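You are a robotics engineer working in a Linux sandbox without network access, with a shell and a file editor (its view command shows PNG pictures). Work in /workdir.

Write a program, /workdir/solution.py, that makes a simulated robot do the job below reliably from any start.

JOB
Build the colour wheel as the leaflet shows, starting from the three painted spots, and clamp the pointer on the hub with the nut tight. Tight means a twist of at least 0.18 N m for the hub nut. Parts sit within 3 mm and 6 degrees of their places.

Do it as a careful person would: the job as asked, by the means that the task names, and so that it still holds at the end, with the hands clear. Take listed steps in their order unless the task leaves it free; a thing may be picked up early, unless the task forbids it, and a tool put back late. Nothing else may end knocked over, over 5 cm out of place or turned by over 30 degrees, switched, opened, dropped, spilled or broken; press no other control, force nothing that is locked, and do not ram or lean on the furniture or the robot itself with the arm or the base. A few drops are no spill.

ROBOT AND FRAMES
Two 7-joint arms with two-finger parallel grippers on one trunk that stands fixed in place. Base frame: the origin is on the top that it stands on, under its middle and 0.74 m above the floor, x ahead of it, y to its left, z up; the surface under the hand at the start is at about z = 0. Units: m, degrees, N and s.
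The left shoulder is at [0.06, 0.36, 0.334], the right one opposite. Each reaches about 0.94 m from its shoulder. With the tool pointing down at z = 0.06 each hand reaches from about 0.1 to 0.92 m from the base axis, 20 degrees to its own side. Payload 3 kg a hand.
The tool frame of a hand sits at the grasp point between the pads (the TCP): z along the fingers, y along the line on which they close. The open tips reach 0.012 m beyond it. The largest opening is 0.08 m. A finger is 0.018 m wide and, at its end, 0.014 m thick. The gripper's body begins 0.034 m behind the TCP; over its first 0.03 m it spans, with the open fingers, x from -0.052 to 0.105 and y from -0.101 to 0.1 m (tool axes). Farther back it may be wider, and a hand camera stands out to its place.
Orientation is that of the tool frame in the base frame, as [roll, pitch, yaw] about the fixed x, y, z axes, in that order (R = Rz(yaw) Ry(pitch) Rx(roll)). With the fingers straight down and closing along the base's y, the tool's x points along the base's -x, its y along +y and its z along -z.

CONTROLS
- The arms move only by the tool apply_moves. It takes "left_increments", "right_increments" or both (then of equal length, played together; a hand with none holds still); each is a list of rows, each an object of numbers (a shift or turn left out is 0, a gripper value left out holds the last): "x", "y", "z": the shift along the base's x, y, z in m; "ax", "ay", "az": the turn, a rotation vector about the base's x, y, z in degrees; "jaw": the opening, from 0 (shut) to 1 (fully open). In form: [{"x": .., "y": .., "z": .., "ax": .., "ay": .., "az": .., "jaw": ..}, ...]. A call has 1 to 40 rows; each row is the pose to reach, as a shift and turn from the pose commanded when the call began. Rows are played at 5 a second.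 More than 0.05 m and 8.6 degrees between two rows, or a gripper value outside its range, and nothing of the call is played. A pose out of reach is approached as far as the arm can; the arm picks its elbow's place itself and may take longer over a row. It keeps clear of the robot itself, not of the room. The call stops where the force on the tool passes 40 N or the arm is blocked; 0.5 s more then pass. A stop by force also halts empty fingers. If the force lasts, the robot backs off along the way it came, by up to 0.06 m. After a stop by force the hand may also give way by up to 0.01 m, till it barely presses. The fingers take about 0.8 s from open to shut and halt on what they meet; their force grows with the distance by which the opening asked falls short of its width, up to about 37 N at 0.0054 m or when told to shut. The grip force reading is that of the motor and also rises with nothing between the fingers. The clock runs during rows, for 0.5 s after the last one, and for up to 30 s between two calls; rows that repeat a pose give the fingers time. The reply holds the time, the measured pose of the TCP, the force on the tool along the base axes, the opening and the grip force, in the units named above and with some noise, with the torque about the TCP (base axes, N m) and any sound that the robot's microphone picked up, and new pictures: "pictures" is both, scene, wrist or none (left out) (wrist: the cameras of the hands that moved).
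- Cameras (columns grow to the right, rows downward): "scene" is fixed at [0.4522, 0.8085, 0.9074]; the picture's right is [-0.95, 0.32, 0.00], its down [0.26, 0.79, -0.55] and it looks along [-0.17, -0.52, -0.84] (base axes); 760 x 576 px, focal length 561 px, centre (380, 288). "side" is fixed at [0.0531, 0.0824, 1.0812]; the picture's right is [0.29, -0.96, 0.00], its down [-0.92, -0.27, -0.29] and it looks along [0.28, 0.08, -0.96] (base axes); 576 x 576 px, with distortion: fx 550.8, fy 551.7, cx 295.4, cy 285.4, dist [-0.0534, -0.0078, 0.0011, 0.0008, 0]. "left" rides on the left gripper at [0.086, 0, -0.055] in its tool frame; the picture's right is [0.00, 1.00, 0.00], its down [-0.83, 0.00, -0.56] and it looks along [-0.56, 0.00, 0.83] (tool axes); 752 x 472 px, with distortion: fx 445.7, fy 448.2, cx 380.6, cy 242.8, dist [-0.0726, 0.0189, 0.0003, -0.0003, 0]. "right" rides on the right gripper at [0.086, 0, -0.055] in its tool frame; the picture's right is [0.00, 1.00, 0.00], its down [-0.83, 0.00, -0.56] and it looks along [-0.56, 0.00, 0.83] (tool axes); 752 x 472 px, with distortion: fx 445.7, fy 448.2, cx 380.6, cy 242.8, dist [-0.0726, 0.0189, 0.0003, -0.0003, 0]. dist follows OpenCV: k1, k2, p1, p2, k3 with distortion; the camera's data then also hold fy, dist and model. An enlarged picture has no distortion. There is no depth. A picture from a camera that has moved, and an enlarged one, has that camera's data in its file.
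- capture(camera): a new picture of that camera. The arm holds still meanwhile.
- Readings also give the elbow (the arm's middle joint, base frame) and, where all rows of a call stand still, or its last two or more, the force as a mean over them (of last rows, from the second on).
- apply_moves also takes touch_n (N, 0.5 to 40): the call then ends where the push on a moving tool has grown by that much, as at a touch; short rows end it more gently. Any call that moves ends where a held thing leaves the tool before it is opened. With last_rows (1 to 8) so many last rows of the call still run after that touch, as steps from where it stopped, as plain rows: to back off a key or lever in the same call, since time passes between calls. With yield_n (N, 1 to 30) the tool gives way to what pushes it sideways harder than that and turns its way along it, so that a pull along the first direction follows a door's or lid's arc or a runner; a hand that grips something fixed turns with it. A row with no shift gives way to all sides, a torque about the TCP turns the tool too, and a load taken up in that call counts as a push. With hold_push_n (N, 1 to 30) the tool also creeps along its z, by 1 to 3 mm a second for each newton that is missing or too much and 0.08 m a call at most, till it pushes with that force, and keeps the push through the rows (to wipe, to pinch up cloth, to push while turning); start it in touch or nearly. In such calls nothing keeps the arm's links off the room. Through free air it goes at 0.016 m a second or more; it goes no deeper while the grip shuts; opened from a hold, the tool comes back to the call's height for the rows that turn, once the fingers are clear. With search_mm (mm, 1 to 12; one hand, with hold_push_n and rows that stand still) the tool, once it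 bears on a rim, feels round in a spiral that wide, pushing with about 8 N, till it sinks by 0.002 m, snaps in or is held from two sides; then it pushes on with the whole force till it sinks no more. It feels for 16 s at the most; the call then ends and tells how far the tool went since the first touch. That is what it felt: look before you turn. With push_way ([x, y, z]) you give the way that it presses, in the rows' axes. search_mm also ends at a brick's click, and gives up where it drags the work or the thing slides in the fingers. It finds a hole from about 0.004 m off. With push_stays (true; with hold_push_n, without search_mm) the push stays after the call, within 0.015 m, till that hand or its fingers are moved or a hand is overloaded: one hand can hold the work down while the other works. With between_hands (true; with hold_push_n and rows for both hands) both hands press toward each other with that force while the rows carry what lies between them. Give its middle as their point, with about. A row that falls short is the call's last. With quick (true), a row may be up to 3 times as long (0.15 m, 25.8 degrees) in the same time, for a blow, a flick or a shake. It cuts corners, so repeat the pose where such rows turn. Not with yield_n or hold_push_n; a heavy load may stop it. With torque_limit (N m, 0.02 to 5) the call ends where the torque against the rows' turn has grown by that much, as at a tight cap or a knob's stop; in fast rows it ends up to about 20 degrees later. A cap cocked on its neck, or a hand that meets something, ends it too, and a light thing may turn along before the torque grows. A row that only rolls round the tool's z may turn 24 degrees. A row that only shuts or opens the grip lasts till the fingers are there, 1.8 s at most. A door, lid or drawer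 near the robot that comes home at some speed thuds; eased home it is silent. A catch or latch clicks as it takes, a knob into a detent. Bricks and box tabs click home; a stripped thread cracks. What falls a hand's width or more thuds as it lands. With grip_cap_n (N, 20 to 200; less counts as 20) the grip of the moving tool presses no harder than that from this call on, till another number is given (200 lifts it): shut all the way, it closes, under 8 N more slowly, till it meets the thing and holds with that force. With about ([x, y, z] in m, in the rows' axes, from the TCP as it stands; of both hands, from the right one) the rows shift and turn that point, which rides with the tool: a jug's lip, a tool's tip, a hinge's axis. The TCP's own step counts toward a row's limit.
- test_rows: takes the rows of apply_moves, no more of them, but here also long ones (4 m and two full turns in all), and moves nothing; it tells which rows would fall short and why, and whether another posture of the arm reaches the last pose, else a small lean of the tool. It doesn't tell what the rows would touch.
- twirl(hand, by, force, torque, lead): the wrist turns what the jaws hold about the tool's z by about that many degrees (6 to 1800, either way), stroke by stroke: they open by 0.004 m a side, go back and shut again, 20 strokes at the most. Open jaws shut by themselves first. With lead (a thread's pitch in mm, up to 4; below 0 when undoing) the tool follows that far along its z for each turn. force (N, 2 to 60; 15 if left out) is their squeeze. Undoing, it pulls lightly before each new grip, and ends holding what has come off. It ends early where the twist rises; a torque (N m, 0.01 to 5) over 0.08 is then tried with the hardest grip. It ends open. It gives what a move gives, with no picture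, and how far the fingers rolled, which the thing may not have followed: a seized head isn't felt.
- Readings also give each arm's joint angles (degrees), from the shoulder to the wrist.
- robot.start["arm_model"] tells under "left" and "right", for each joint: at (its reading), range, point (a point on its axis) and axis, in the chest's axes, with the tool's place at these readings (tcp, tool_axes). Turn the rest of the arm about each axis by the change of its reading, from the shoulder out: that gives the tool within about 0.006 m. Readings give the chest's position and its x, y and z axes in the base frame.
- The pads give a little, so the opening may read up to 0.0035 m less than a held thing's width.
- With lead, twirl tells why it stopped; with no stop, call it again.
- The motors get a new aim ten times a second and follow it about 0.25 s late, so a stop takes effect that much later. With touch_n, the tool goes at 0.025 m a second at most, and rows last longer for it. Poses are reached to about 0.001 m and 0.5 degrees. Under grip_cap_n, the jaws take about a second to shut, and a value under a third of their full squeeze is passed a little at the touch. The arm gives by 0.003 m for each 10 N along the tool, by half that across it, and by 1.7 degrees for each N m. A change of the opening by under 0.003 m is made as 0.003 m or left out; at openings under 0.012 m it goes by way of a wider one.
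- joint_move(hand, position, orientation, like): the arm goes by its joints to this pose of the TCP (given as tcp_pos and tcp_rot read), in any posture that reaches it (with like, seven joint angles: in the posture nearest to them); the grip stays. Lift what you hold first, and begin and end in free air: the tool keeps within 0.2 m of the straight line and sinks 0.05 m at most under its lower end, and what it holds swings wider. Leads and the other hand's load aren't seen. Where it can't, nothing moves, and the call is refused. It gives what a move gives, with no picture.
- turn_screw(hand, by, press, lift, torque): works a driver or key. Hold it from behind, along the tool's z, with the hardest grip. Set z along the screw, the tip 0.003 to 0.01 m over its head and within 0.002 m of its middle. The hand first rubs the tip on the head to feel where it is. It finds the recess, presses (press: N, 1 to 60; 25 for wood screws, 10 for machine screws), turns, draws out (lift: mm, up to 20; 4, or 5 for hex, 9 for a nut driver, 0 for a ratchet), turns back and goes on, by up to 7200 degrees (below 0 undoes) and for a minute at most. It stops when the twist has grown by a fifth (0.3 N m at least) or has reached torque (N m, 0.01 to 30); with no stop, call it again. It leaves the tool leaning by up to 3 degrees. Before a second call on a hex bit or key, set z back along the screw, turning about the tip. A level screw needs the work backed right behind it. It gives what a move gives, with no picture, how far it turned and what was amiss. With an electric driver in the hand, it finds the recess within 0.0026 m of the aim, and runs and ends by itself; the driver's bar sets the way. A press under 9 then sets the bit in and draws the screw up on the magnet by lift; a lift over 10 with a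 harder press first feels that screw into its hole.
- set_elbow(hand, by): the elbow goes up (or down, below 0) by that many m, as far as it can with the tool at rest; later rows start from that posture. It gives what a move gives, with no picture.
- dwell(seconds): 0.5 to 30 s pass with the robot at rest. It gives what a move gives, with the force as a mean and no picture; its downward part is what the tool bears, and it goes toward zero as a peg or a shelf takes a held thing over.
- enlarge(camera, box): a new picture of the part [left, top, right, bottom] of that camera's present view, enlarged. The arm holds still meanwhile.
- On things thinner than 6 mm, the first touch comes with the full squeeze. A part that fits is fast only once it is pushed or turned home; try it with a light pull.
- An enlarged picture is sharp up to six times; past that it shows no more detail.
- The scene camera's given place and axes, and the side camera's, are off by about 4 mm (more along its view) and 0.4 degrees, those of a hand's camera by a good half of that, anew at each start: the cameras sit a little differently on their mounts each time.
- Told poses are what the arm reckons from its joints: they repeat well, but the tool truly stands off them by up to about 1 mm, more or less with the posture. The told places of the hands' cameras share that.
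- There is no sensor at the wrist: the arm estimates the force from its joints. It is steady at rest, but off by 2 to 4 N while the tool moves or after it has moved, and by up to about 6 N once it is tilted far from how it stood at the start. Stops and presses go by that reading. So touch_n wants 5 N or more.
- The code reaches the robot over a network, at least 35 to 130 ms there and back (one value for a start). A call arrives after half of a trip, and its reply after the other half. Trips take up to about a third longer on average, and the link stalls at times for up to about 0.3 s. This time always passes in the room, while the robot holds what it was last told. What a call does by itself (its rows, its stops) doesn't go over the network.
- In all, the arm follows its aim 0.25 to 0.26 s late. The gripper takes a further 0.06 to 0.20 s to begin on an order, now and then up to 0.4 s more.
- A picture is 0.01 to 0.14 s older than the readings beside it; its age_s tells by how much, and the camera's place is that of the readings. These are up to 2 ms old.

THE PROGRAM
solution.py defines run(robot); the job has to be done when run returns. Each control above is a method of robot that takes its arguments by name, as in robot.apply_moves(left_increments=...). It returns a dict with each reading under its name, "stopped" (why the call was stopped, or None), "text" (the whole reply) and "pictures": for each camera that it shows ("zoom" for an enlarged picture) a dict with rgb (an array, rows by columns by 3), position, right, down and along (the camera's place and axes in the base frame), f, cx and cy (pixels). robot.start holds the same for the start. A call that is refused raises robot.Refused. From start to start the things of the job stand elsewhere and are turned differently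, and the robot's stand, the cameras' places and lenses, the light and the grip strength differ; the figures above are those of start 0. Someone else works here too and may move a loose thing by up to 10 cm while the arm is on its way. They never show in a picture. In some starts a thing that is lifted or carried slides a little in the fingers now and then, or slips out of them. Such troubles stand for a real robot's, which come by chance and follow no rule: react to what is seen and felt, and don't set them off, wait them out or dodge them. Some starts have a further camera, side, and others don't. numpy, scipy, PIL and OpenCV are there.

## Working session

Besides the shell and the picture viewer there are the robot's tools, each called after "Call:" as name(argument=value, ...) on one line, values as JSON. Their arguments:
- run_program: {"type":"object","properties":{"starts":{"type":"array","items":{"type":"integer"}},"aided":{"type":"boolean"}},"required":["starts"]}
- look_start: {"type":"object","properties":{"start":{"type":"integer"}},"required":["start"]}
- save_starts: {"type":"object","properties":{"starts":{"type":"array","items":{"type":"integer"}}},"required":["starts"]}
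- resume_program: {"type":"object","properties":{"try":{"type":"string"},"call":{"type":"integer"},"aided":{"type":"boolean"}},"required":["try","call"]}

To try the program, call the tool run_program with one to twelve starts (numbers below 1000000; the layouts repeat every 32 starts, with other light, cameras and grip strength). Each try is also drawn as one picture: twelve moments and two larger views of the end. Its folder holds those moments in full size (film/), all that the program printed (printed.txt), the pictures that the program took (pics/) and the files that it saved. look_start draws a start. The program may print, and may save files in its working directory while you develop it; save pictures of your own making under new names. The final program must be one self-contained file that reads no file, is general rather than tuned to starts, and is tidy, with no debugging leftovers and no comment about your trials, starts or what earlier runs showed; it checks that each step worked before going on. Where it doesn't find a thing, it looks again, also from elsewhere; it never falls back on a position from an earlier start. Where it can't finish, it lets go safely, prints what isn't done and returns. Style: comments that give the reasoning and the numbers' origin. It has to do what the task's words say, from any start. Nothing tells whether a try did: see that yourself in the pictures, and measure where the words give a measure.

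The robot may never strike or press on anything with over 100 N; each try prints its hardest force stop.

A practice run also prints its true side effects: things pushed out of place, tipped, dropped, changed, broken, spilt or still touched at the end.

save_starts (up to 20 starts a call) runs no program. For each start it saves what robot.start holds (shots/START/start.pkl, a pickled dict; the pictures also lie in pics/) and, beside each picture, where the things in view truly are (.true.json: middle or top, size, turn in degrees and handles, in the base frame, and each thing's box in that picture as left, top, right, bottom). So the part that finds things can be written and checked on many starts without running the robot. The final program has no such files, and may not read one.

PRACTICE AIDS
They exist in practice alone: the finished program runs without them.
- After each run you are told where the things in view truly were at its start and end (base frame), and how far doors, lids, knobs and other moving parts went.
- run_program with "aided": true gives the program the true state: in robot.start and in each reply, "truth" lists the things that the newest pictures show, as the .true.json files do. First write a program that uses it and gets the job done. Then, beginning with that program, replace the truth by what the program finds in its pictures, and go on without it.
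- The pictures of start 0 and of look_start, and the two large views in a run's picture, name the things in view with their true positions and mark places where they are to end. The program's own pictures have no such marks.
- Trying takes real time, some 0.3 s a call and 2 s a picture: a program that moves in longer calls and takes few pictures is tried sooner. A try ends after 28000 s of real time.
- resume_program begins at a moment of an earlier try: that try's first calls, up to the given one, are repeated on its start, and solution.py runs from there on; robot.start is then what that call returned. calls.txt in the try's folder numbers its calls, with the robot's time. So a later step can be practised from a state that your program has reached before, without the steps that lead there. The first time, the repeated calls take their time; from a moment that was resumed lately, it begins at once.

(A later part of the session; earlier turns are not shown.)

```bash
cd /workdir && cat src/50_view.py; cat dev/tail.py dev/build.py dev/s.sh dev/n.sh
```

```text
# ---------------------------------------------------------------------------- pictures

FAINT = 0.04  # a weaker change of colour from pixel to pixel, as a share, may be mere grain


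class View:
    """One picture of a hand camera."""

    def __init__(self, arm, picture):
        self.arm, self.tool = arm, arm.pose
        axes = np.array([picture[key] for key in ("right", "down", "along")], float).T
        self.told = frame(picture["position"], Rotation.from_matrix(axes).as_matrix())
        self.focal = np.array([picture["f"], picture.get("fy", picture["f"])], float)
        self.centre = np.array([picture["cx"], picture["cy"]], float)
        self.lens = np.array(picture.get("dist", np.zeros(5)), float)
        self.rgb = picture["rgb"].astype(np.float32)
        self.size = np.array(self.rgb.shape[1::-1])
        self.fingers = [place(self.tool, finger) for finger in fingers(arm.opening + 0.001)]

    @property
    def pose(self):
        return self.told @ screw(self.arm.mount)

    def project(self, points, pose=None):
        local = place(inv(self.pose if pose is None else pose), points)
        x, y = np.moveaxis(local[..., :2] / np.maximum(local[..., 2:], 1e-3), -1, 0)
        k1, k2, p1, p2, k3 = self.lens
        r = np.minimum(x * x + y * y, 1.6)  # the lens model folds back far outside the picture
        gain = 1 + r * (k1 + r * (k2 + r * k3))
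        bent = [x * gain + 2 * p1 * x * y + p2 * (r + 2 * x * x),
                y * gain + 2 * p2 * x * y + p1 * (r + 2 * y * y)]
        return np.clip(np.stack(bent, -1) * self.focal + self.centre, -1e4, 1e4)

    def ground(self, pixels, height):
        """Where the rays through some pixels meet a level plane."""
        flat = (np.array(pixels, float).reshape(-1, 1, 2) - self.centre) / self.focal
        flat = cv2.undistortPoints(flat, np.eye(3), self.lens).reshape(-1, 2)
        rays, eye = np.c_[flat, np.ones(len(flat))] @ self.pose[:3, :3].T, self.pose[:3, 3]
        return eye + rays * (height - eye[2]) / np.minimum(rays[:, 2:], -1e-3)

    def sample(self, pixels, image=None):
        image = self.rgb if image is None else image
        grid = pixels.reshape(len(pixels), -1, 2).astype(np.float32)
        return cv2.remap(image, grid, None, cv2.INTER_LINEAR).reshape(pixels.shape[:-1] + image.shape[2:])

    def outline(self, corners):
        """A mask of the pixels that a convex body covers."""
        hull = cv2.convexHull(np.round(self.project(corners)).astype(np.int32))
        return cv2.fillConvexPoly(np.zeros(self.rgb.shape[:2], np.uint8), hull, 1)

    def unhidden(self, bodies=()):
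        """A mask that is 1 off the picture's border, the fingers and the given bodies."""
        hidden = np.pad(np.zeros(self.size[::-1] - 2, np.uint8), 1, constant_values=1)
        for corners in [*self.fingers, *bodies]:
            hidden |= self.outline(corners)
        return 1.0 - cv2.dilate(hidden, np.ones((7, 7))).astype(np.float32)

    def shows(self, points, unhidden):
        return self.sample(self.project(points)[:, None], unhidden)[:, 0] > 0.99

    def colour(self, shape, pose, unhidden):
        """The colour of a part's top, taken near its edge, where there is no lettering."""
        points = place(pose, shape.edge - 0.003 * shape.outward)
        points = points[self.shows(points, unhidden)]
        return np.median(self.sample(self.project(points)[:, None]), (0, 1)) if len(points) else np.zeros(3)

    def tone(self, rgb):
        """A colour as a complex number, freed of the camera's cast: hue as angle, saturation as length."""
        rgb = rgb / self.arm.white * self.arm.white.mean()
        return rgb @ np.exp(2j * np.pi / 3 * np.arange(3)) / (rgb.max(-1) + 1)

    def slopes(self, points, across, along, reach, unhidden):
        """Colour slopes on short lines that cross an edge at the given points.

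        Returns the points' pixels, the lines' directions, the offsets along them (pixels),
        the slopes (points x offsets x colours; zero where hidden) and the colours themselves.
        """
        pixels = self.project(points)
        tangent = unit(self.project(points + 1e-3 * along) - pixels)
        normal = tangent[:, ::-1] * (1, -1)
        normal *= np.sign(dot(normal, self.project(points + 1e-3 * across) - pixels))[:, None]
        offsets = np.arange(-int(2 * reach) - 8, int(2 * reach) + 9) / 2
        grid = (pixels[:, None, None] + offsets[:, None, None] * normal[:, None, None]
                + np.linspace(-2, 2, 5)[:, None] * tangent[:, None, None])
        colours = self.sample(grid).mean(2)
        slopes = ndimage.gaussian_filter1d(colours, 1.6, 1, order=1) * 2
        return pixels, normal, offsets, slopes * self.sample(grid[:, :, 2], unhidden)[..., None], colours

    def pixel_size(self, point):
        return np.linalg.norm(point - self.told[:3, 3]) / self.focal[0]


def peaks(strength, weight, offsets, reach):
    """In each row the peak within reach that the weights favour: its offset and its own strength."""
    before, top, after = strength[:, :-2], strength[:, 1:-1], strength[:, 2:]
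    score = np.where((top >= before) & (top > after), (strength * weight)[:, 1:-1], 0)
    score *= np.abs(offsets[1:-1]) <= reach
    exact = offsets[1:-1] + 0.25 * (after - before) / np.maximum(2 * top - before - after, 1e-9)
    best = np.arange(len(score)), score.argmax(1)
    return exact[best], np.where(score[best] > 0.05 * top[best], top[best], 0)


@dataclass
class Matches:
    """Model points whose edges were found in a picture, at these pixels, along these normals."""
    view: View
    points: np.ndarray
    pixels: np.ndarray
    normals: np.ndarray
    sought: int           # how many telling points should have been visible
    telling: np.ndarray   # which of the points found are of that kind

    @classmethod
    def none(cls, view):
        return cls(view, np.zeros((0, 3)), np.zeros((0, 2)), np.zeros((0, 2)), 0, np.zeros(0, bool))

    def confirmed(self, pose, tolerance):
        """The share of the model that was found within so many pixels of its place.

        Where a side's lower edge is lost in the shadow, its top edge makes up for two thirds.
        """
        good = np.abs(self.misses(pose)) < tolerance
        either = min(len(np.unique(self.points[good, :2], axis=0)), self.sought)
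        return (np.sum(good & self.telling) + 2 * either) / (3 * max(self.sought, 1))

    def misses(self, pose, camera=None):
        return dot(self.view.project(place(pose, self.points), camera) - self.pixels, self.normals)


def match_ribs(view, disc, reach, unhidden):
    """A rib's top is a light band between two shadows: a rise and a fall one rib width apart."""
    points, across = place(disc, RIB_POINTS), RIB_ACROSS @ disc[:3, :3].T
    flanks = [points - across * RIB / 2, points + across * RIB / 2]
    visible = view.shows(flanks[0], unhidden) & view.shows(flanks[1], unhidden)
    if not visible.any():
        return Matches.none(view)
    reach = max(reach / view.pixel_size(disc[:3, 3]), 1.5)
    strength = []
    for flank, sign in zip(flanks, (1, -1)):
        _, normals, offsets, slopes, colours = view.slopes(
            flank[visible], across[visible], np.cross(disc[:3, 2], across[visible]), reach, unhidden)
        strength.append(np.maximum(sign * slopes.mean(2) / (colours.mean((1, 2))[:, None] + 8), 0))
    offset, score = peaks(np.sqrt(strength[0] * strength[1]), 1.0, offsets, reach)
    found = score > 0.012
    pixels = view.project(points[visible]) + offset[:, None] * normals
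    return Matches(view, RIB_POINTS[visible][found], pixels[found], normals[found], visible.sum(), found[found])


def solve(misses, spread, start=None, noise=0.5):
    """Robust least squares, each unknown held near zero by its spread.

    misses(unknowns) gives distances in pixels, which scatter by noise; larger ones count less.
    """
    spread = np.array(spread, float)
    x = np.zeros(len(spread)) if start is None else start / spread
    for scale in (4, 2, 1, 1):
        miss = misses(x * spread) / noise
        slope = np.stack([(misses((x + 0.01 * e) * spread) / noise - miss) / 0.01
                          for e in np.eye(len(x))], 1)
        weighted = slope.T / (1 + (miss / (2 * scale)) ** 2)
        x = x - np.linalg.solve(weighted @ slope + np.eye(len(x)), weighted @ miss + x)
    return x * spread


def match_edges(view, shape, pose, reach, unhidden, with_foot=True):
    """Find a part's top edges, and the lower edges of the sides that face the camera.

    Only the outline is telling: the edge between the top and a side is often too faint to see.
    """
    facing = dot(shape.outward, place(inv(pose), view.pose[:3, 3]) - shape.edge) > 0.02
    facing &= with_foot
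    points = np.r_[shape.edge, shape.foot[facing]]
    outward = np.r_[shape.outward, shape.outward[facing]] @ pose[:3, :3].T
    telling = np.r_[~facing, facing[facing]]
    visible = view.shows(place(pose, points), unhidden)
    if not visible.any():
        return Matches.none(view)
    points, outward, telling = points[visible], outward[visible], telling[visible]
    reach = max(reach / view.pixel_size(pose[:3, 3]), 1.5)
    pixels, normals, offsets, slopes, colours = view.slopes(
        place(pose, points), outward, np.cross(pose[:3, 2], outward), reach, unhidden)
    strength = np.linalg.norm(slopes, axis=2) / (colours.max((1, 2))[:, None] + 10)
    # A top edge has the top's colour just inside it; a lower edge has a darker side there.
    top, inside = view.colour(shape, pose, unhidden), np.roll(colours, 5, 1)
    like = np.exp(-(np.linalg.norm(inside - top, axis=2) / (top.max() + 10) / 0.3) ** 2)
    weight = np.where(points[:, 2:] > -0.001, 0.15 + 0.85 * like, 1 - 0.7 * like)
    if shape is not POINTER:  # in light and shade alike, some of the part's hue is left
        weight *= np.clip(2.5 * (view.tone(inside) / (view.tone(top) + 1e-6)).real - 0.25, 0, 1)
    offset, raw = peaks(strength, weight * np.exp(-0.5 * (offsets / reach) ** 2), offsets, reach)
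    found = raw > FAINT
    pixels = pixels + offset[:, None] * normals
    return Matches(view, points[found], pixels[found], normals[found], telling.sum(), telling[found])


def search(view, edge, across, period, height, least):
    """Level poses at which the model's edges lie on edges of the picture; the best come first.

    The picture is redrawn as seen from above. Edge directions are compared as doubled angles,
    so it does not matter which side of an edge is the lighter one.
    """
    step, radius = 0.0015, np.linalg.norm(edge, axis=1).max()
    middle = view.ground(view.centre, height)[0]
    count = int(min(1.1 * np.linalg.norm(middle - view.pose[:3, 3]), 0.4) / step)
    span = np.arange(-count, count + 1) * step
    pixels = view.project(middle + lattice(span, span, [0]).reshape(len(span), len(span), 3))
    above = view.sample(pixels, cv2.GaussianBlur(view.rgb, (0, 0), 0.4 * step / view.pixel_size(middle)))
    dx, dy = np.gradient(above, axis=(0, 1))
    doubled = ((dx + 1j * dy) ** 2).sum(2) / (above.max(2) + 10) ** 2
    doubled *= view.sample(pixels, view.unhidden()) / (np.abs(doubled) + 0.004)
    field = cv2.GaussianBlur(np.dstack([doubled.real, doubled.imag]).astype(np.float32), (0, 0), 0.8)
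    half = int(radius / step) + 2
    field = np.pad(field, ((half, half), (half, half), (0, 0)))
    yaws = np.linspace(0, period, int(np.radians(period) * radius / 0.0035) + 1, endpoint=False)
    best, best_yaw = np.zeros((2, len(span), len(span)), np.float32)
    for yaw in yaws:
        template = np.zeros((2 * half + 1, 2 * half + 1, 2), np.float32)
        cells = np.round(place(spin(yaw), edge)[:, :2] / step).astype(int) + half
        angle = 2 * (np.arctan2(across[:, 1], across[:, 0]) + np.radians(yaw))
        np.add.at(template, tuple(cells.T), np.c_[np.cos(angle), np.sin(angle)] / len(edge))
        score = cv2.matchTemplate(field, template, cv2.TM_CCORR)
        best_yaw[score > best] = yaw
        best = np.maximum(best, score)
    spots = np.argwhere((best == ndimage.maximum_filter(best, 7)) & (best > least))
    return [frame(middle + (span[i], span[j], 0)) @ spin(best_yaw[i, j])
            for i, j in sorted(spots, key=lambda spot: -best[tuple(spot)])]


@dataclass
class Fit:
    pose: np.ndarray
    quality: float  # the share of the part's visible outline that the picture confirms
    support: int    # how many points of the model lie on edges of the picture


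def fit_part(view, shape, guess, spread, reach, unhidden, with_foot=True):
    """Refine a part's pose; spread tells how far each shift and turn of it may be off."""
    # From close by, it is the rounding of the edges that limits the fit, not the pixels.
    step, noise = np.zeros(6), max(0.5, 0.00025 / view.pixel_size(guess[:3, 3]))
    for share in (1, 0.5, 0.25):
        found = match_edges(view, shape, guess @ screw(step), share * reach, unhidden, with_foot)
        if len(found.points) < 10:
            return Fit(guess, 0.0, 0)
        step = solve(lambda s: found.misses(guess @ screw(s)), spread, step, noise)
    pose = guess @ screw(step)
    return Fit(pose, found.confirmed(pose, 2 * noise), np.sum(np.abs(found.misses(pose)) < 2 * noise))


def best_fit(fits):
    """The best of several fits. The first is from the likeliest guess, and stands if it is good.

    A top edge can pass for a lower edge, so the number of points explained counts as well.
    """
    first = next(fits)
    if first.quality > 0.96:
        return first
    return max([replace(first, support=1.08 * first.support), *fits], key=lambda fit: fit.quality * fit.support)


def find_leaflet(views, disc):
    """The pose of the leaning sheet, or None: origin mid-way along its lower edge, z up the sheet.

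    Its white margin is lighter than the table and the mat. The lower edge gives distance and
    turn, then the two side edges give the sideways place and the lean.
    """
    masks = [view.unhidden() for view in views]
    lights = [np.log(cv2.blur(view.rgb.min(2), (3, 3)) + 8) for view in views]

    def best(poses, inner, outer):
        poses = np.array(poses)
        total = count = 0
        for view, mask, light in zip(views, masks, lights):
            a, b = (view.project(p @ poses[:, :3, :3].transpose(0, 2, 1) + poses[:, None, :3, 3])
                    for p in (inner, outer))
            seen = view.sample(a, mask) * view.sample(b, mask) > 0.99
            total = total + (seen * np.clip(view.sample(a, light) - view.sample(b, light), -0.6, 0.6)).sum(1)
            count = count + seen.sum(1)
        score = total / (count + 5)
        return poses[score > score.max() - 0.01].mean(0), score.max()

    along, up = np.linspace(-0.18, 0.18, 25), np.linspace(0.01, 0.12, 12)
    foot, first = best([frame((disc[0, 3] + x, disc[1, 3], disc[2, 3] + MAT)) @ spin(yaw)
                        for x in np.arange(DISC_RADIUS, 0.35, 0.002) for yaw in np.arange(-15, 15.1, 0.5)],
                       lattice([0.002], along, [0.003]), lattice([-0.003], along, [0]))
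    half = LEAFLET[0] / 2
    pose, second = best([foot @ frame(y * Y) @ spin(lean, Y)
                         for y in np.arange(-0.15, 0.15, 0.002) for lean in range(10, 46)],
                        lattice([0], (0.003 - half, half - 0.003), up),
                        lattice([0], (-0.003 - half, half + 0.003), up))
    return screw(unscrew(pose)) if min(first, second) > 0.15 else None




# ---- development only
import pickle, time, traceback, os, copy
np.set_printoptions(precision=2, suppress=True, linewidth=200)
LOG, NOTES, STATE, STATES = [], open('notes.txt', 'w'), {}, {}
def fmt(v):
    if isinstance(v, np.ndarray) and v.shape == (4, 4):
        return f'({v[0,3]*1e3:.1f},{v[1,3]*1e3:.1f},{v[2,3]*1e3:.1f} h{heading(v):.1f} s{slant(v):.1f})'
    if isinstance(v, np.ndarray): return '[' + ' '.join(f'{x:.2f}' if abs(x) < 10 else f'{x:.0f}' for x in v) + ']'
    if isinstance(v, float): return f'{v:.2f}'
    if isinstance(v, tuple): return '(' + ','.join(fmt(x) for x in v) + ')'
    return str(v)
def snapshot(job):
    d = {k: copy.deepcopy(getattr(job, k)) for k in ('disc', 'leaflet', 'places', 'loose', 'seated', 'home', 'handled', 'tight', 'most', 'idle')}
    d['grip'] = job.grip and dict(vars(job.grip)); d['busy'] = job.busy and job.busy.side
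    d['arms'] = [{k: getattr(a, k) for k in ('mount', 'white', 'load', 'rest', 'q', 'pose', 'opening')} for a in job.arms]
    return d
def restore(job, d):
    for k, v in d.items():
        if k == 'arms':
            for a, s in zip(job.arms, v):
                for kk in ('mount', 'white', 'load', 'rest'): setattr(a, kk, s[kk])
        elif k == 'grip': job.grip = v and Grip(**v)
        elif k == 'busy': job.busy = next((a for a in job.arms if a.side == v), None)
        else: setattr(job, k, v)
def note(self, what, view=None, **k):
    extra = ''
    if what == 'state': STATES[STATE.get('n', 0)] = snapshot(self)
    if k.get('pose') is not None and 'name' in k and STATE.get('truth'):
        n = k['name'].replace('-', ' '); sh = PARTS[k['name']][0]
        for t in STATE['truth']:
            if t['name'] in (n + ' hue tile', n + ' tint tile', n, 'wheel ' + n):
                extra = f" TRUE err {fmt((place(k['pose'], -sh.thickness / 2 * Z) - t['centre']) * 1e3)} yaw {wrap(heading(k['pose']) - t['yaw'] - 90, min(sh.period,360)):.1f} tilt {t['tilt']}"
    NOTES.write(f"{STATE.get('n',0)} {STATE.get('clock',0):.0f}s c{time.process_time():.0f} {what} " + ' '.join(f'{a}={fmt(b)}' for a, b in k.items()) + extra + '\n'); NOTES.flush()
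    if view is not None and hasattr(view, 'entry'): view.entry.setdefault('notes', []).append((what, k))
Scene.note = Arm.note = note
_read, _init = Arm.read, View.__init__
def read(self, reply):
    STATE['clock'] = reply['clock']; STATE['grip'] = max(STATE.get('grip', 0), reply[self.side + '_grip_force'])
    if reply.get('truth'): STATE['truth'] = reply['truth']
    if reply['stopped']: note(None, 'stopped', why=reply['stopped'])
    for line in reply['text'].split('\n'):
        if 'sound' in line or 'heard' in line: note(None, 'SOUND', line=line)
    return _read(self, reply)
def init(self, arm, picture):
    _init(self, arm, picture); job = STATE.get('job')
    pic = {k: v for k, v in picture.items() if k != 'rgb'} | {'png': cv2.imencode('.png', picture['rgb'], [cv2.IMWRITE_PNG_COMPRESSION, 1])[1]}
    self.entry = dict(tag=str(STATE.get('n')), side=arm.side, pose=arm.pose, opening=arm.opening, q=arm.q, truth=STATE.get('truth'), pic=pic, state=snapshot(job))
    LOG.append(self.entry)
Arm.read, View.__init__ = read, init
class Counted:
    def __init__(s, r): s._r = r
    def __getattr__(s, k):
        f = getattr(s._r, k)
        if k in ('start', 'Refused'): return f
        def g(**a):
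            out = f(**a)
            STATE['n'] = STATE.get('n', 0) + 1
            return out
        return g
def run(robot):
    t = time.time(); job = STATE['job'] = Job(Counted(robot))
    pickle.dump({k: v for k, v in robot.start.items() if k != 'pictures'}, open('start.pkl', 'wb'))
    try:
        if robot.start['clock'] > 0:
            folder, call = open('/workdir/dev/resume.txt').read().split()
            restore(job, pickle.load(open(f'/workdir/runs/{folder}/states.pkl', 'rb'))[int(call)]); STATE['n'] = int(call)
            resume(job)
        else:
            work(job)
    except (Stuck, Setback) as e:
        print('STUCK', e, [n for n in PARTS if n not in job.seated])
    except Exception:
        traceback.print_exc(limit=-2)
    try:
        job.wind_up()
    finally:
        pickle.dump(LOG, open('log.pkl', 'wb')); pickle.dump(STATES, open('states.pkl', 'wb'))
        print('real', round(time.time() - t), 'cpu', round(time.process_time()), 'pictures', len(LOG), 'seated', len(job.seated), 'tight', job.tight, 'grip', STATE.get('grip'))
def work(job): job.build()
def resume(job): job.go_on()
import sys, glob
# usage: build.py [extra tail files]; joins src/NN_*.py into solution.py
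parts=sorted(glob.glob('/workdir/src/[0-9][0-9]_*.py'))
upto=None
args=sys.argv[1:]
if args and args[0].isdigit(): upto=args.pop(0); parts=[p for p in parts if p.split('/')[-1][:2]<=upto]
text=''.join(open(p).read() for p in parts+args)
open('/workdir/solution.py','w').write(text.rstrip()+'\n')
print(len(text.splitlines()),'lines')
# summary of runs: dev/s.sh 036
for d in runs/$1_start*; do f=$d/notes.txt; echo -n "== $d: "; for k in stroke SETBACK refusal SOUND put drag turned searched; do echo -n "$k $(grep -c " $k " $f) "; done; echo; grep -E " (SETBACK|SOUND) " $f | cut -c1-140 | head -${2:-6}; done
# notes of a run between two calls: dev/n.sh 038_start11 190 210
awk -v a=$2 -v b=$3 '$1>=a && $1<=b' runs/$1/notes.txt | grep -vE " (refusal|split|state|part|refused|align) " | cut -c1-${4:-175}
```

```bash
cd /workdir && sh dev/n.sh 039_start29 365 470 170 | grep -v " check " | head -60; cat dev/t22.py; cat dev/t10.py; cat dev/t23.py
```

```text
366 626s c98 in left=0.10 off=[-0.31 0.34 -0.01 -0.20 0.03 -0.09] force=[-0.10 -1.90 5.50] q=[46 18 -14 150 139 5.10 -135]
369 629s c98 disc n=589 q=1.00 step=[-0.25 -0.01 0.13 -0.13 0.04 -0.02]
371 634s c99 disc n=934 q=1.00 step=[0.04 -0.45 0.18 0.05 0.34 0.17]
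372 641s c101 drag name=pointer arm=left shift=[25 25 0.00] tool=(490.2,526.9,35.0 h168.0 s20.1)
376 646s c102 stopped why=stopped in row 7 (left hand): the force on the tool changed by as much as was asked; the commanded pose now lies on the row's line, as far along
376 646s c102 pressed left=0.39 force=[-0.80 -0.40 5.00]
378 650s c102 dragged off=[0.04 0.55 -1.21] force=[-0.30 0.10 0.30] q=[-25 28 8.90 134 86 3.90 -115]
386 673s c121 plan name=pointer arm=left cost=45.00 firm=True
389 683s c122 SETBACK why=the pointer is not where it was
392 688s c123 disc n=942 q=1.00 step=[-0.68 1.27 0.33 0.02 0.34 0.04]
398 711s c142 plan name=pointer arm=left cost=45.00 firm=True
401 722s c142 SETBACK why=the pointer is not where it was
405 730s c144 disc n=947 q=1.00 step=[-1.38 -0.22 0.44 -0.04 0.31 0.02]
412 754s c163 plan name=pointer arm=left cost=60.00 firm=True
415 764s c163 SETBACK why=the pointer is not where it was
418 769s c165 disc n=945 q=1.00 step=[-1.01 0.87 0.08 0.04 0.31 0.05]
424 792s c183 plan name=pointer arm=left cost=60.00 firm=True
427 804s c183 SETBACK why=the pointer is not where it was
431 811s c185 disc n=947 q=1.00 step=[-1.07 -0.36 0.44 -0.00 0.22 0.03]
438 834s c199 plan name=pointer arm=left cost=45.00 firm=True
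441 839s c199 SETBACK why=the pointer is not where it was
444 844s c201 disc n=949 q=1.00 step=[-1.07 0.25 0.19 0.06 0.35 0.04]
450 867s c219 plan name=pointer arm=left cost=45.00 firm=True
453 879s c220 SETBACK why=the pointer is not where it was
457 886s c221 disc n=950 q=1.00 step=[-0.46 -1.14 0.23 -0.03 0.30 0.03]
464 907s c239 plan name=pointer arm=left cost=60.00 firm=True
467 917s c240 SETBACK why=the pointer is not where it was
470 921s c241 disc n=945 q=1.00 step=[-1.55 1.09 0.22 0.01 0.31 0.03]
exec(open('dev/off.py').read())
run,call,name=sys.argv[1],int(sys.argv[2]),sys.argv[3]
S=pickle.load(open(f'runs/{run}/states.pkl','rb')); call=max(k for k in S if k<=call); job=job_at(run,call); p=job.loose[name]; print(call,fmt(p),'leaflet',fmt(job.leaflet),'disc',fmt(job.disc))
for g in GRIPS[SHAPES[name]][:int(sys.argv[4])]:
    tool=p@g.tool; arm=job.arms[0]; room=job.room(arm,(name,)); pts=hand_points(g.width+JAW_PLAY)
    gaps=[hand_clearance([o],[tool],pts)[0] for o in room]; k=int(np.argmin(gaps))
    print(f'c{g.cost:.0f} {fmt(tool)} gap {gaps[k]*1e3:.1f} obstacle {k} {room[k].low.round(2)} post',len(arm.postures(room,approach(tool))))
exec(open('dev/off.py').read())
import json
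ref=pickle.load(open('runs/037_start27/states.pkl','rb')); ref=ref[max(ref)]
def layout(n):
    job=Job(FakeRobot(pickle.load(open(f'shots/{n}/start.pkl','rb'))))
    d=json.load(open(glob.glob(f'shots/{n}/pics/000_scene.true.json')[0])); d=d if isinstance(d,list) else d.get('things',d)
    for a,s in zip(job.arms,ref['arms']): a.rest=a.q=s['rest']; a.opening=0.05; a.pose=a.chain.forward(a.q)[0]
    for t in d:
        c=np.array(t.get('centre',t.get('middle'))); yaw=t.get('yaw',t.get('turn'))+90
        if 'disc' in t['name']: job.disc=frame((c[0],c[1],RIB_HEIGHT))@spin(yaw)
        else:
            name='-'.join(t['name'].split()[:-2]); job.loose[name]=frame((c[0],c[1],max(c[2]+0.0065,0.0165)))@spin(yaw)
    job.places=places(-1); job.leaflet=frame((job.disc[0,3]+0.19,job.disc[1,3],0.004))@spin(25,Y); job.home=heading(job.disc)
    return job
if __name__=='__main__':
  print({k:len(v) for k,v in enumerate(GRIPS.values())})
  for n in map(int,sys.argv[1:]):
    job=layout(n); out=[]; t=time.time()
    for step in STEPS[:4]:
        for name in step:
            if name in job.loose and not next(job.picks(name,job.loose[name]),None):
                p=job.loose[name]; w=next(job.picks(name,p,False),None); free=w or next(job.picks(name,p,False,job.loose),None)
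                r=min(np.linalg.norm((p[:3,3]-a.chain.shoulder)[:2]) for a in job.arms)
                out.append(f"{name} r{r*1e3:.0f} "+(f"{'' if w else 'ALONE '}{free[1].side[0]} w{free[2].width*1e3:.0f} c{free[2].cost:.0f}" if free else 'NONE'))
        for name in step: job.loose.pop(name,None)
    print(n,'; '.join(out),f'[{time.time()-t:.0f}s]',flush=True)
exec(open('dev/off.py').read())
ims=[]
for a in sys.argv[1:]:
  run,tags=a.split(':')
  for e in log_of(run):
    if e['tag'] not in tags.split(','): continue
    job,v=view_of(run,e); u=v.unhidden(); R=[]; exp=job.loose.get('pointer',frame((0.497,0.495,0.02)))
    for level in (0,0.004,0.008,0.013,0.022):
        gs=[g for g in search(v,POINTER.edge,POINTER.outward,180,job.resting(POINTER)+level,0.25) if np.linalg.norm((g-exp)[:2,3])<0.03][:2]
        for g,roll in itertools.product(gs,(0,-20,20,-40,40)):
            f=job.fit_lying(v,POINTER,g@spin(roll,X),u); R.append((f.quality*f.support,f,level,roll))
    R.sort(key=lambda r:-r[0]); print(run,e['tag'],fmt(exp))
    for s,f,level,roll in R[:4]+[r for r in R if r[3]==0][:2]: print(f'   lev{level*1e3:.0f} roll{roll} q{f.quality:.2f} n{f.support} {fmt(f.pose)} low {place(f.pose,POINTER.corners)[:,2].min()*1e3:.1f}')
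    pose=R[0][1].pose; m=match_edges(v,POINTER,pose,0.001,u); v.rgb=255*(v.rgb/255)**0.6
    x,y=np.clip(v.project(pose[:3,3]),(170,170),(582,302)).astype(int); ims.append(draw(v,[(v.project(place(pose,POINTER.edge)),(0,0,255)),(m.pixels[m.telling],(255,0,0))],(x-170,y-170,x+170,y+170),1.2))
montage('dev/o.png',ims,3)
```

```bash
cd /workdir && sh dev/n.sh 039_start19 400 480 170 | grep -v " check " | head -50; cat dev/off.py
```

```text
400 699s c103 disc n=565 q=0.98 step=[0.18 -0.57 0.18 -0.11 0.18 0.05]
402 703s c104 disc n=939 q=1.00 step=[-0.23 -0.68 -0.00 -0.05 -0.04 0.08]
402 703s c104 plan name=pointer arm=left cost=0.00 firm=True
405 707s c105 pick name=pointer q=0.99 pose=(440.7,564.4,20.8 h91.8 s9.4)
407 711s c105 down off=[-0.16 0.05 0.13 -0.15 -0.11 -0.16] q=[-25 23 -2.90 142 -2.20 25 66]
408 712s c105 shut d=-0.40 force=[0.30 -0.10 -0.50]
414 722s c105 held name=pointer q=0.82 pose=(329.7,275.9,74.2 h163.3 s10.7) d=[-1.59 0.67 -5.82 0.02 11 -0.11]
414 722s c105 disc n=519 q=0.98 step=[0.16 0.65 0.27 -0.10 -0.09 -0.03]
416 724s c106 held name=pointer q=0.79 pose=(330.6,277.5,68.5 h163.3 s8.3) d=[-1.80 0.38 -1.99 -0.12 8.00 -0.36]
416 724s c106 disc n=527 q=0.99 step=[0.33 -0.19 0.21 -0.12 -0.09 0.06]
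418 728s c106 in left=16.42 off=[-7.82 0.35 -15 -0.04 5.77 -0.08] force=[1.10 0.10 -0.70] q=[-3.20 27 24 137 162 -33 20]
419 728s c106 SETBACK why=the arm fell short of its aim
420 729s c127 SETBACK why=the disc is not to be seen
421 752s c149 SETBACK why=the disc is not to be seen
422 774s c170 SETBACK why=the disc is not to be seen
423 796s c190 SETBACK why=the disc is not to be seen
424 817s c210 SETBACK why=the disc is not to be seen
425 838s c229 SETBACK why=the disc is not to be seen
431 874s c230 disc n=623 q=1.00 step=[3.64 -0.46 -0.32 -0.04 -0.06 -0.03]
433 877s c231 held name=pointer q=0.72 pose=(330.7,277.5,76.5 h163.2 s5.3) d=[-1.49 -0.56 -1.58 0.06 5.19 -0.46]
433 877s c231 disc n=526 q=1.00 step=[0.13 0.58 0.18 -0.10 -0.13 0.13]
435 879s c231 held name=pointer q=0.69 pose=(328.5,278.2,68.7 h163.9 s1.9) d=[-0.06 0.01 -2.11 0.04 -2.13 0.26]
435 879s c231 SETBACK why=the pointer does not sit well in the fingers
438 882s c232 disc n=619 q=1.00 step=[3.99 -1.45 0.03 -0.02 -0.14 -0.04]
443 896s c233 put name=pointer pose=(408.9,0.0,12.2 h0.0 s0.0) left=-5.31
446 903s c235 drag name=pointer arm=left shift=[35 0.00 0.00] tool=(410.4,49.7,24.9 h174.0 s20.1)
450 908s c236 stopped why=stopped in row 6 (left hand): the force on the tool changed by as much as was asked; the commanded pose now lies on the row's line, as far along
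450 908s c236 pressed left=2.70 force=[2.10 -0.80 1.70]
452 911s c236 dragged off=[-0.19 -0.37 2.40] force=[-2.00 -1.00 5.60] q=[38 31 -0.60 123 13 45 19]
462 938s c242 plan name=pointer arm=right cost=0.00 firm=True
467 949s c243 pick name=pointer q=0.98 pose=(441.4,-3.6,12.7 h0.2 s0.0)
469 952s c243 down off=[-0.18 -0.30 -0.20 -0.10 -0.10 -0.06] q=[39 31 3.40 130 -5.60 18 47]
470 953s c243 shut d=-0.70 force=[0.60 -0.20 1.90]
473 957s c243 held name=pointer q=1.00 pose=(329.7,276.6,75.4 h-16.6 s0.9) d=[0.84 -0.46 -4.22 -0.02 -0.49 -0.04]
473 957s c243 disc n=503 q=0.99 step=[1.06 0.18 0.16 -0.09 0.23 -0.07]
475 960s c243 held name=pointer q=1.00 pose=(329.9,277.2,70.9 h-16.6 s0.8) d=[0.34 -0.19 -0.11 -0.02 0.28 0.04]
475 960s c243 disc n=478 q=0.99 step=[0.21 -0.00 0.04 -0.12 0.24 0.03]
477 963s c243 in left=-0.18 off=[0.43 0.60 0.18 -0.07 -0.06 0.02] force=[1.20 0.50 2.00] q=[66 48 1.20 91 -0.70 42 84]
480 966s c243 disc n=553 q=0.99 step=[0.01 0.07 0.19 -0.12 0.20 0.00]
"""offline helpers: load the sources and logged views/states"""
import glob, pickle, types, sys, time, os
import numpy as np
from PIL import Image
np.set_printoptions(precision=2,suppress=True,linewidth=200)
for _p in sorted(glob.glob('/workdir/src/[0-9][0-9]_*.py')): exec(compile(open(_p).read(),_p,'exec'))
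_t=open('/workdir/dev/tail.py').read(); exec(_t[_t.index('def fmt('):_t.index('def note(')].replace('copy.deepcopy','__import__("copy").deepcopy'))
def _note(self,what,view=None,**k):
    if VERBOSE: print('   ',what,' '.join(f'{a}={fmt(b)}' for a,b in k.items()))
VERBOSE=False
Scene.note=Arm.note=_note
class FakeRobot:
    class Refused(Exception): pass
    def __init__(s,start): s.start=start
def start_of(run):
    p=f'/workdir/runs/{run}/start.pkl'
    return pickle.load(open(p if os.path.exists(p) else f"/workdir/shots/{run.split('start')[1]}/start.pkl",'rb'))
def job_at(run,state):
    job=Job(FakeRobot(start_of(run)))
    if not isinstance(state,dict): state=pickle.load(open(f'/workdir/runs/{run}/states.pkl','rb'))[state]
    restore(job,state)
    for a,s in zip(job.arms,state['arms']): a.q,a.pose,a.opening=s['q'],s['pose'],s['opening']
    return job
def log_of(run): return pickle.load(open(f'/workdir/runs/{run}/log.pkl','rb'))
def view_of(run,e):
    job=job_at(run,e['state']); arm=job.arms[e['side']=='right']; arm.pose,arm.opening=e['pose'],e['opening']
    v=View(arm,dict(e['pic'],rgb=cv2.imdecode(e['pic']['png'],1))); v.entry=e; v.tag=e['tag']
    return job,v
def save(p,im): Image.fromarray(np.clip(im,0,255).astype(np.uint8)).save(p)
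def montage(p,ims,cols,sc=1):
    ims=[cv2.resize(np.clip(i,0,255).astype(np.uint8),None,fx=sc,fy=sc,interpolation=cv2.INTER_AREA if sc<1 else cv2.INTER_CUBIC) for i in ims]
    h=max(i.shape[0] for i in ims); w=max(i.shape[1] for i in ims); M=np.zeros((-(-len(ims)//cols)*h,cols*w,3),np.uint8)
    for k,i in enumerate(ims): M[k//cols*h:k//cols*h+i.shape[0],k%cols*w:k%cols*w+i.shape[1]]=i if i.ndim==3 else i[...,None]
    save(p,M)
def draw(v,sets,box=None,sc=2):
    """sets: list of (pixels, colour)"""
    x0,y0,x1,y1=box or (0,0,*v.size); im=cv2.resize(v.rgb[y0:y1,x0:x1].astype(np.uint8),None,fx=sc,fy=sc,interpolation=cv2.INTER_CUBIC)
    for px,c in sets:
        for p in px: cv2.circle(im,tuple(np.round(((p-(x0,y0)+.5)*sc-.5)*16).astype(int).tolist()),20,c,-1,cv2.LINE_AA,4)
    return im
```

```bash
cd /workdir && cat dev/t15.py; grep -h "name=pointer" runs/03[89]_start*/notes.txt | grep -E " (pick|held) " | cut -c1-150 | awk '{print}' | head -80
```

```text
exec(open('dev/off.py').read())
ims=[]
for run,tag in [a.split(':') for a in sys.argv[1:]]:
  for e in log_of(run):
    if e['tag']!=tag: continue
    job,v=view_of(run,e)
    for what,k in e['notes']:
        if what in('check','held'):
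            sh=SHAPES[k['name']]; pose=k['pose']; u=v.unhidden()
            m=match_edges(v,sh,pose,0.001,u,what=='held'); sets=[(v.project(place(pose,sh.edge)),(0,0,255)),(m.pixels[m.telling],(255,0,0))]
            if what=='held': sets.append((v.project(place(v.tool@inv(job.grip.tool),sh.edge)),(0,255,0)))
            x,y=np.clip(v.project(pose[:3,3]),(170,140),(582,332)).astype(int); ims.append(draw(v,sets,(x-170,y-140,x+170,y+140),1.5)); print(run,tag,k['q'],fmt(k['d']))
montage('dev/o.png',ims[:6],2)
436 737s c102 pick name=pointer pose=(475.3,481.1,19.8 h90.1 s0.0)
442 746s c102 held name=pointer q=1.00 pose=(360.4,197.3,79.9 h2.2 s0.4) first=0 d=[-0.28 -0.25 -0.03 -0.00 0.03 -0.24]
444 748s c103 held name=pointer q=1.00 pose=(360.5,198.2,70.4 h2.2 s0.3) first=0 d=[-0.03 -0.07 0.07 -0.00 -0.05 -0.00]
418 716s c114 pick name=pointer pose=(475.7,481.7,19.9 h89.7 s0.0)
424 724s c114 held name=pointer q=1.00 pose=(354.0,202.8,78.8 h-0.1 s0.3) first=0 d=[-1.26 0.43 0.14 -0.03 0.53 -0.13]
426 725s c115 held name=pointer q=1.00 pose=(354.8,201.9,70.1 h-0.6 s0.2) first=0 d=[-0.06 0.02 0.10 -0.01 -0.16 -0.01]
412 709s c101 pick name=pointer pose=(475.9,481.6,20.1 h89.6 s0.0)
418 717s c101 held name=pointer q=1.00 pose=(355.1,200.0,80.0 h-19.2 s0.3) first=0 d=[-0.36 0.02 -0.10 -0.01 0.11 0.09]
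420 718s c101 held name=pointer q=0.97 pose=(355.7,200.2,70.3 h-19.6 s0.2) first=0 d=[-0.42 0.06 0.21 0.01 -0.13 0.11]
467 848s c117 pick name=pointer pose=(424.2,480.2,20.7 h90.1 s0.0)
475 860s c117 held name=pointer q=1.00 pose=(302.7,199.7,78.9 h178.0 s0.5) first=0 d=[0.48 0.26 0.10 0.00 -0.22 0.13]
477 862s c117 held name=pointer q=0.98 pose=(303.2,201.3,70.8 h178.5 s0.2) first=0 d=[-0.01 -0.37 -0.02 -0.02 0.05 0.03]
424 729s c120 pick name=pointer pose=(473.6,470.4,20.5 h89.7 s0.0)
430 737s c120 held name=pointer q=1.00 pose=(353.0,187.8,79.9 h-0.3 s0.2) first=0 d=[0.18 -0.33 -0.25 -0.02 0.14 -0.04]
432 739s c120 held name=pointer q=1.00 pose=(352.8,188.0,70.6 h-0.3 s0.4) first=0 d=[-0.11 0.03 0.19 -0.02 -0.03 0.04]
636 1212s c172 pick name=pointer pose=(422.0,542.5,21.1 h101.1 s0.0)
645 1229s c174 held name=pointer q=1.00 pose=(302.3,247.2,79.8 h178.1 s0.1) first=0 d=[-0.20 -0.72 -0.12 -0.01 0.06 -0.00]
647 1231s c174 held name=pointer q=0.98 pose=(302.4,246.4,68.8 h178.0 s2.6) first=2 d=[-0.31 0.07 -1.24 -0.00 -2.54 0.02]
418 709s c99 pick name=pointer pose=(459.9,577.7,19.8 h89.8 s0.0)
426 721s c99 held name=pointer q=1.00 pose=(337.7,295.7,79.9 h170.6 s0.3) first=0 d=[-1.48 0.38 -0.20 0.00 0.22 -0.22]
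428 723s c99 held name=pointer q=1.00 pose=(336.2,296.2,70.1 h170.6 s0.3) first=0 d=[-0.24 -0.30 0.34 -0.03 0.00 -0.06]
469 864s c128 pick name=pointer pose=(424.6,481.2,20.2 h90.0 s0.0)
478 881s c129 held name=pointer q=1.00 pose=(272.2,206.5,79.9 h-177.8 s0.1) first=0 d=[-0.72 0.55 -0.08 -0.02 0.11 -0.16]
480 882s c129 held name=pointer q=1.00 pose=(273.5,206.5,71.2 h-177.8 s0.1) first=0 d=[-0.06 0.17 0.08 -0.02 -0.09 -0.05]
414 689s c104 pick name=pointer pose=(475.2,531.9,19.5 h90.4 s0.0)
421 698s c104 held name=pointer q=1.00 pose=(354.1,247.5,80.1 h-18.6 s0.2) first=0 d=[-0.95 0.27 0.14 -0.02 -0.10 0.17]
423 700s c104 held name=pointer q=1.00 pose=(354.6,248.9,69.9 h-19.1 s0.6) first=0 d=[-0.26 -0.17 0.01 -0.04 -0.06 0.09]
397 710s c140 pick name=pointer q=0.96 pose=(469.9,570.8,20.7 h90.4 s0.0)
410 731s c143 pick name=pointer q=1.00 pose=(459.3,508.3,17.9 h69.0 s4.9)
416 741s c144 held name=pointer q=0.98 pose=(351.1,289.1,78.0 h-179.6 s0.3) d=[-0.72 -0.40 -0.54 -0.01 0.01 0.07]
418 742s c144 held name=pointer q=0.98 pose=(350.9,289.1,70.2 h-179.2 s0.3) d=[0.12 0.14 -0.13 -0.00 -0.01 -0.04]
422 749s c150 pick name=pointer q=0.99 pose=(474.7,481.1,19.9 h89.9 s0.0)
428 757s c150 held name=pointer q=0.98 pose=(355.1,197.5,79.9 h-19.7 s0.6) d=[-1.36 -0.46 -0.13 -0.04 0.46 -0.03]
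430 759s c151 held name=pointer q=1.00 pose=(356.3,199.0,69.8 h-20.1 s0.7) d=[-0.08 0.31 -0.21 -0.09 -0.81 -0.01]
405 707s c105 pick name=pointer q=0.99 pose=(440.7,564.4,20.8 h91.8 s9.4)
414 722s c105 held name=pointer q=0.82 pose=(329.7,275.9,74.2 h163.3 s10.7) d=[-1.59 0.67 -5.82 0.02 11 -0.11]
416 724s c106 held name=pointer q=0.79 pose=(330.6,277.5,68.5 h163.3 s8.3) d=[-1.80 0.38 -1.99 -0.12 8.00 -0.36]
433 877s c231 held name=pointer q=0.72 pose=(330.7,277.5,76.5 h163.2 s5.3) d=[-1.49 -0.56 -1.58 0.06 5.19 -0.46]
435 879s c231 held name=pointer q=0.69 pose=(328.5,278.2,68.7 h163.9 s1.9) d=[-0.06 0.01 -2.11 0.04 -2.13 0.26]
467 949s c243 pick name=pointer q=0.98 pose=(441.4,-3.6,12.7 h0.2 s0.0)
473 957s c243 held name=pointer q=1.00 pose=(329.7,276.6,75.4 h-16.6 s0.9) d=[0.84 -0.46 -4.22 -0.02 -0.49 -0.04]
475 960s c243 held name=pointer q=1.00 pose=(329.9,277.2,70.9 h-16.6 s0.8) d=[0.34 -0.19 -0.11 -0.02 0.28 0.04]
472 909s c124 pick name=pointer q=0.97 pose=(465.2,530.0,19.7 h89.1 s0.0)
481 923s c124 held name=pointer q=1.00 pose=(344.5,248.6,80.2 h160.0 s0.3) d=[-0.55 0.47 0.13 -0.01 -0.10 -0.00]
483 925s c125 held name=pointer q=1.00 pose=(344.2,249.7,70.4 h160.0 s0.3) d=[0.17 0.22 0.00 -0.01 0.00 0.03]
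425 745s c115 pick name=pointer q=1.00 pose=(475.3,531.8,20.6 h90.1 s9.4)
432 755s c116 held name=pointer q=0.96 pose=(352.9,250.0,79.8 h-18.9 s0.5) d=[-1.17 0.69 -0.23 -0.17 -0.10 -0.09]
434 757s c116 held name=pointer q=1.00 pose=(352.8,249.4,69.6 h-18.9 s1.9) d=[-0.62 0.04 -0.31 -0.20 -1.56 0.02]
444 786s c113 pick name=pointer q=0.95 pose=(474.7,479.3,20.2 h89.8 s0.0)
450 795s c113 held name=pointer q=1.00 pose=(353.8,199.3,79.3 h-19.5 s1.2) d=[0.06 0.46 -0.34 0.01 0.82 0.08]
452 798s c113 held name=pointer q=0.97 pose=(353.4,200.4,70.7 h-20.0 s0.4) d=[0.02 -0.11 0.02 0.01 0.03 -0.02]
399 672s c101 pick name=pointer q=0.94 pose=(474.9,478.6,20.7 h89.8 s0.0)
406 682s c101 held name=pointer q=1.00 pose=(356.2,196.2,78.3 h-18.9 s0.2) d=[1.14 -0.30 -0.07 -0.01 -0.52 0.05]
408 683s c101 held name=pointer q=1.00 pose=(354.9,197.5,70.4 h-19.6 s2.3) d=[-0.11 -0.16 -0.01 -0.02 -2.61 -0.14]
486 936s c191 pick name=pointer q=0.98 pose=(476.0,581.9,19.6 h89.9 s0.0)
494 951s c192 held name=pointer q=0.98 pose=(316.5,296.6,78.7 h107.8 s0.6) d=[-1.47 -0.64 0.17 -0.01 0.56 -0.30]
496 953s c192 held name=pointer q=0.98 pose=(314.6,297.0,70.4 h107.8 s0.2) d=[-0.31 -0.06 -0.16 0.05 0.09 0.03]
519 1074s c319 pick name=pointer q=0.84 pose=(495.4,494.9,31.7 h89.9 s16.4)
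551 1144s c339 pick name=pointer q=0.88 pose=(500.2,501.2,22.3 h90.7 s15.5)
390 692s c98 pick name=pointer q=0.96 pose=(469.7,481.0,21.2 h89.6 s0.0)
396 702s c98 held name=pointer q=1.00 pose=(347.5,199.5,78.9 h-0.1 s0.4) d=[-1.16 0.54 0.08 -0.00 0.26 0.02]
398 703s c99 held name=pointer q=1.00 pose=(348.4,199.9,70.1 h-0.6 s0.3) d=[-0.39 -0.17 -0.14 -0.00 -0.08 0.01]
496 864s c127 pick name=pointer q=0.97 pose=(473.3,581.5,20.1 h90.2 s0.0)
503 874s c128 held name=pointer q=1.00 pose=(346.2,297.1,78.6 h-9.0 s0.3) d=[-3.05 -0.24 -0.08 0.01 0.08 0.03]
505 876s c128 held name=pointer q=1.00 pose=(348.5,297.6,70.4 h-9.5 s0.6) d=[-0.16 0.50 0.03 0.00 -0.02 -0.02]
```

```bash
cd /workdir && python3 dev/t15.py 039_start19:414,416 2>/dev/null; python3 dev/t15.py 039_start19:414 039_start19:416 039_start19:433 039_start19:435 039_start19:473 039_start22:432
```

```text
039_start19 414 0.8169014084507042 [-1.59 0.67 -5.82 0.02 11 -0.11]
039_start19 416 0.7912087912087912 [-1.80 0.38 -1.99 -0.12 8.00 -0.36]
039_start19 433 0.717391304347826 [-1.49 -0.56 -1.58 0.06 5.19 -0.46]
039_start19 435 0.6907216494845361 [-0.06 0.01 -2.11 0.04 -2.13 0.26]
039_start19 473 1.0 [0.84 -0.46 -4.22 -0.02 -0.49 -0.04]
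039_start22 432 0.9583333333333334 [-1.17 0.69 -0.23 -0.17 -0.10 -0.09]
```

View /workdir/dev/o.png

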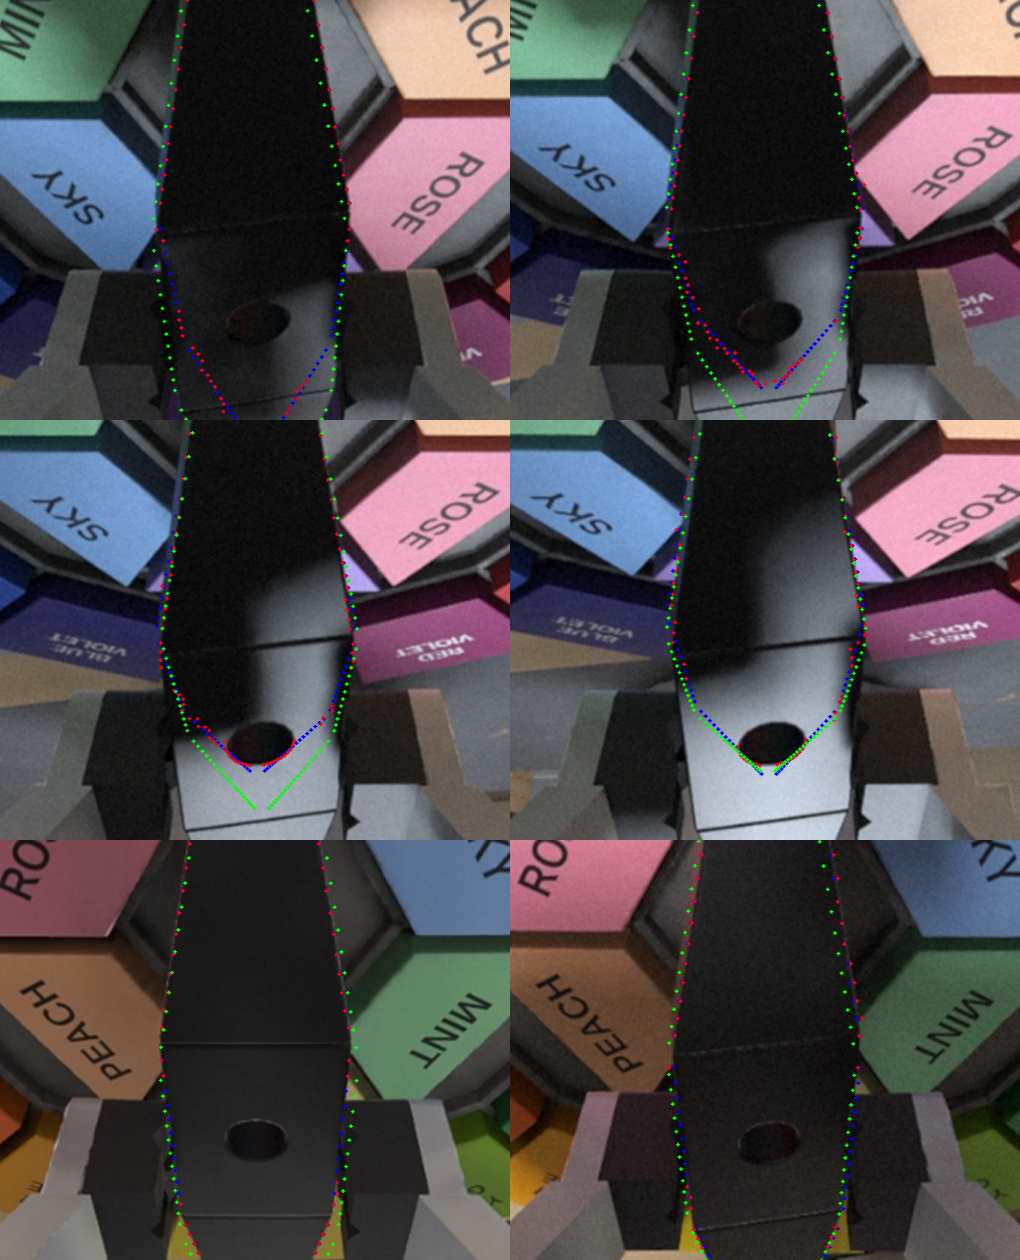

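```bash
cd /workdir; awk '$1>=419 && $1<=431' runs/039_start19/notes.txt | cut -c1-220 | awk '{k=$1" "$4; c[k]++; if (c[k]<=2) print}' | head -30; sed -n 418,432p runs/039_start19/calls.txt | cut -c1-200
```

```text
419 728s c106 SETBACK why=the arm fell short of its aim
420 729s c127 SETBACK why=the disc is not to be seen
421 752s c149 SETBACK why=the disc is not to be seen
422 774s c170 SETBACK why=the disc is not to be seen
423 796s c190 SETBACK why=the disc is not to be seen
424 817s c210 SETBACK why=the disc is not to be seen
425 838s c229 SETBACK why=the disc is not to be seen
426 857s c229 refusal why=it found no way there; nothing moved q=[-20 -6.08 5.36 166 -8.73 29 108]
426 857s c229 refusal why=it found no way there; nothing moved q=[-16 2.01 12 158 43 10 81]
427 860s c229 split share=0.30 q=[-10 13 20 147 114 -14 43] goal=[-20 -6.08 5.36 166 -8.73 29 108]
427 860s c229 refusal why=it found no way there; nothing moved q=[-20 -6.08 5.36 166 -8.73 29 108]
427 860s c229 refusal why=it found no way there; nothing moved q=[-17 -0.36 9.81 160 28 16 89]
428 862s c229 split share=0.30 q=[-14 7.20 16 153 77 -1.40 63] goal=[-20 -6.08 5.36 166 -8.73 29 108]
431 874s c230 disc n=623 q=1.00 step=[3.64 -0.46 -0.32 -0.04 -0.06 -0.03]
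431 874s c230 state 
418 727.5 s apply_moves
419 728.3 s apply_moves
420 729.2 s apply_moves
421 751.7 s apply_moves
422 774.3 s apply_moves
423 795.9 s apply_moves
424 817.2 s apply_moves
425 837.8 s apply_moves
426 857.2 s apply_moves
427 859.9 s joint_move
428 862.0 s joint_move
429 864.8 s joint_move
430 872.6 s joint_move
431 873.5 s apply_moves
432 875.8 s joint_move
```

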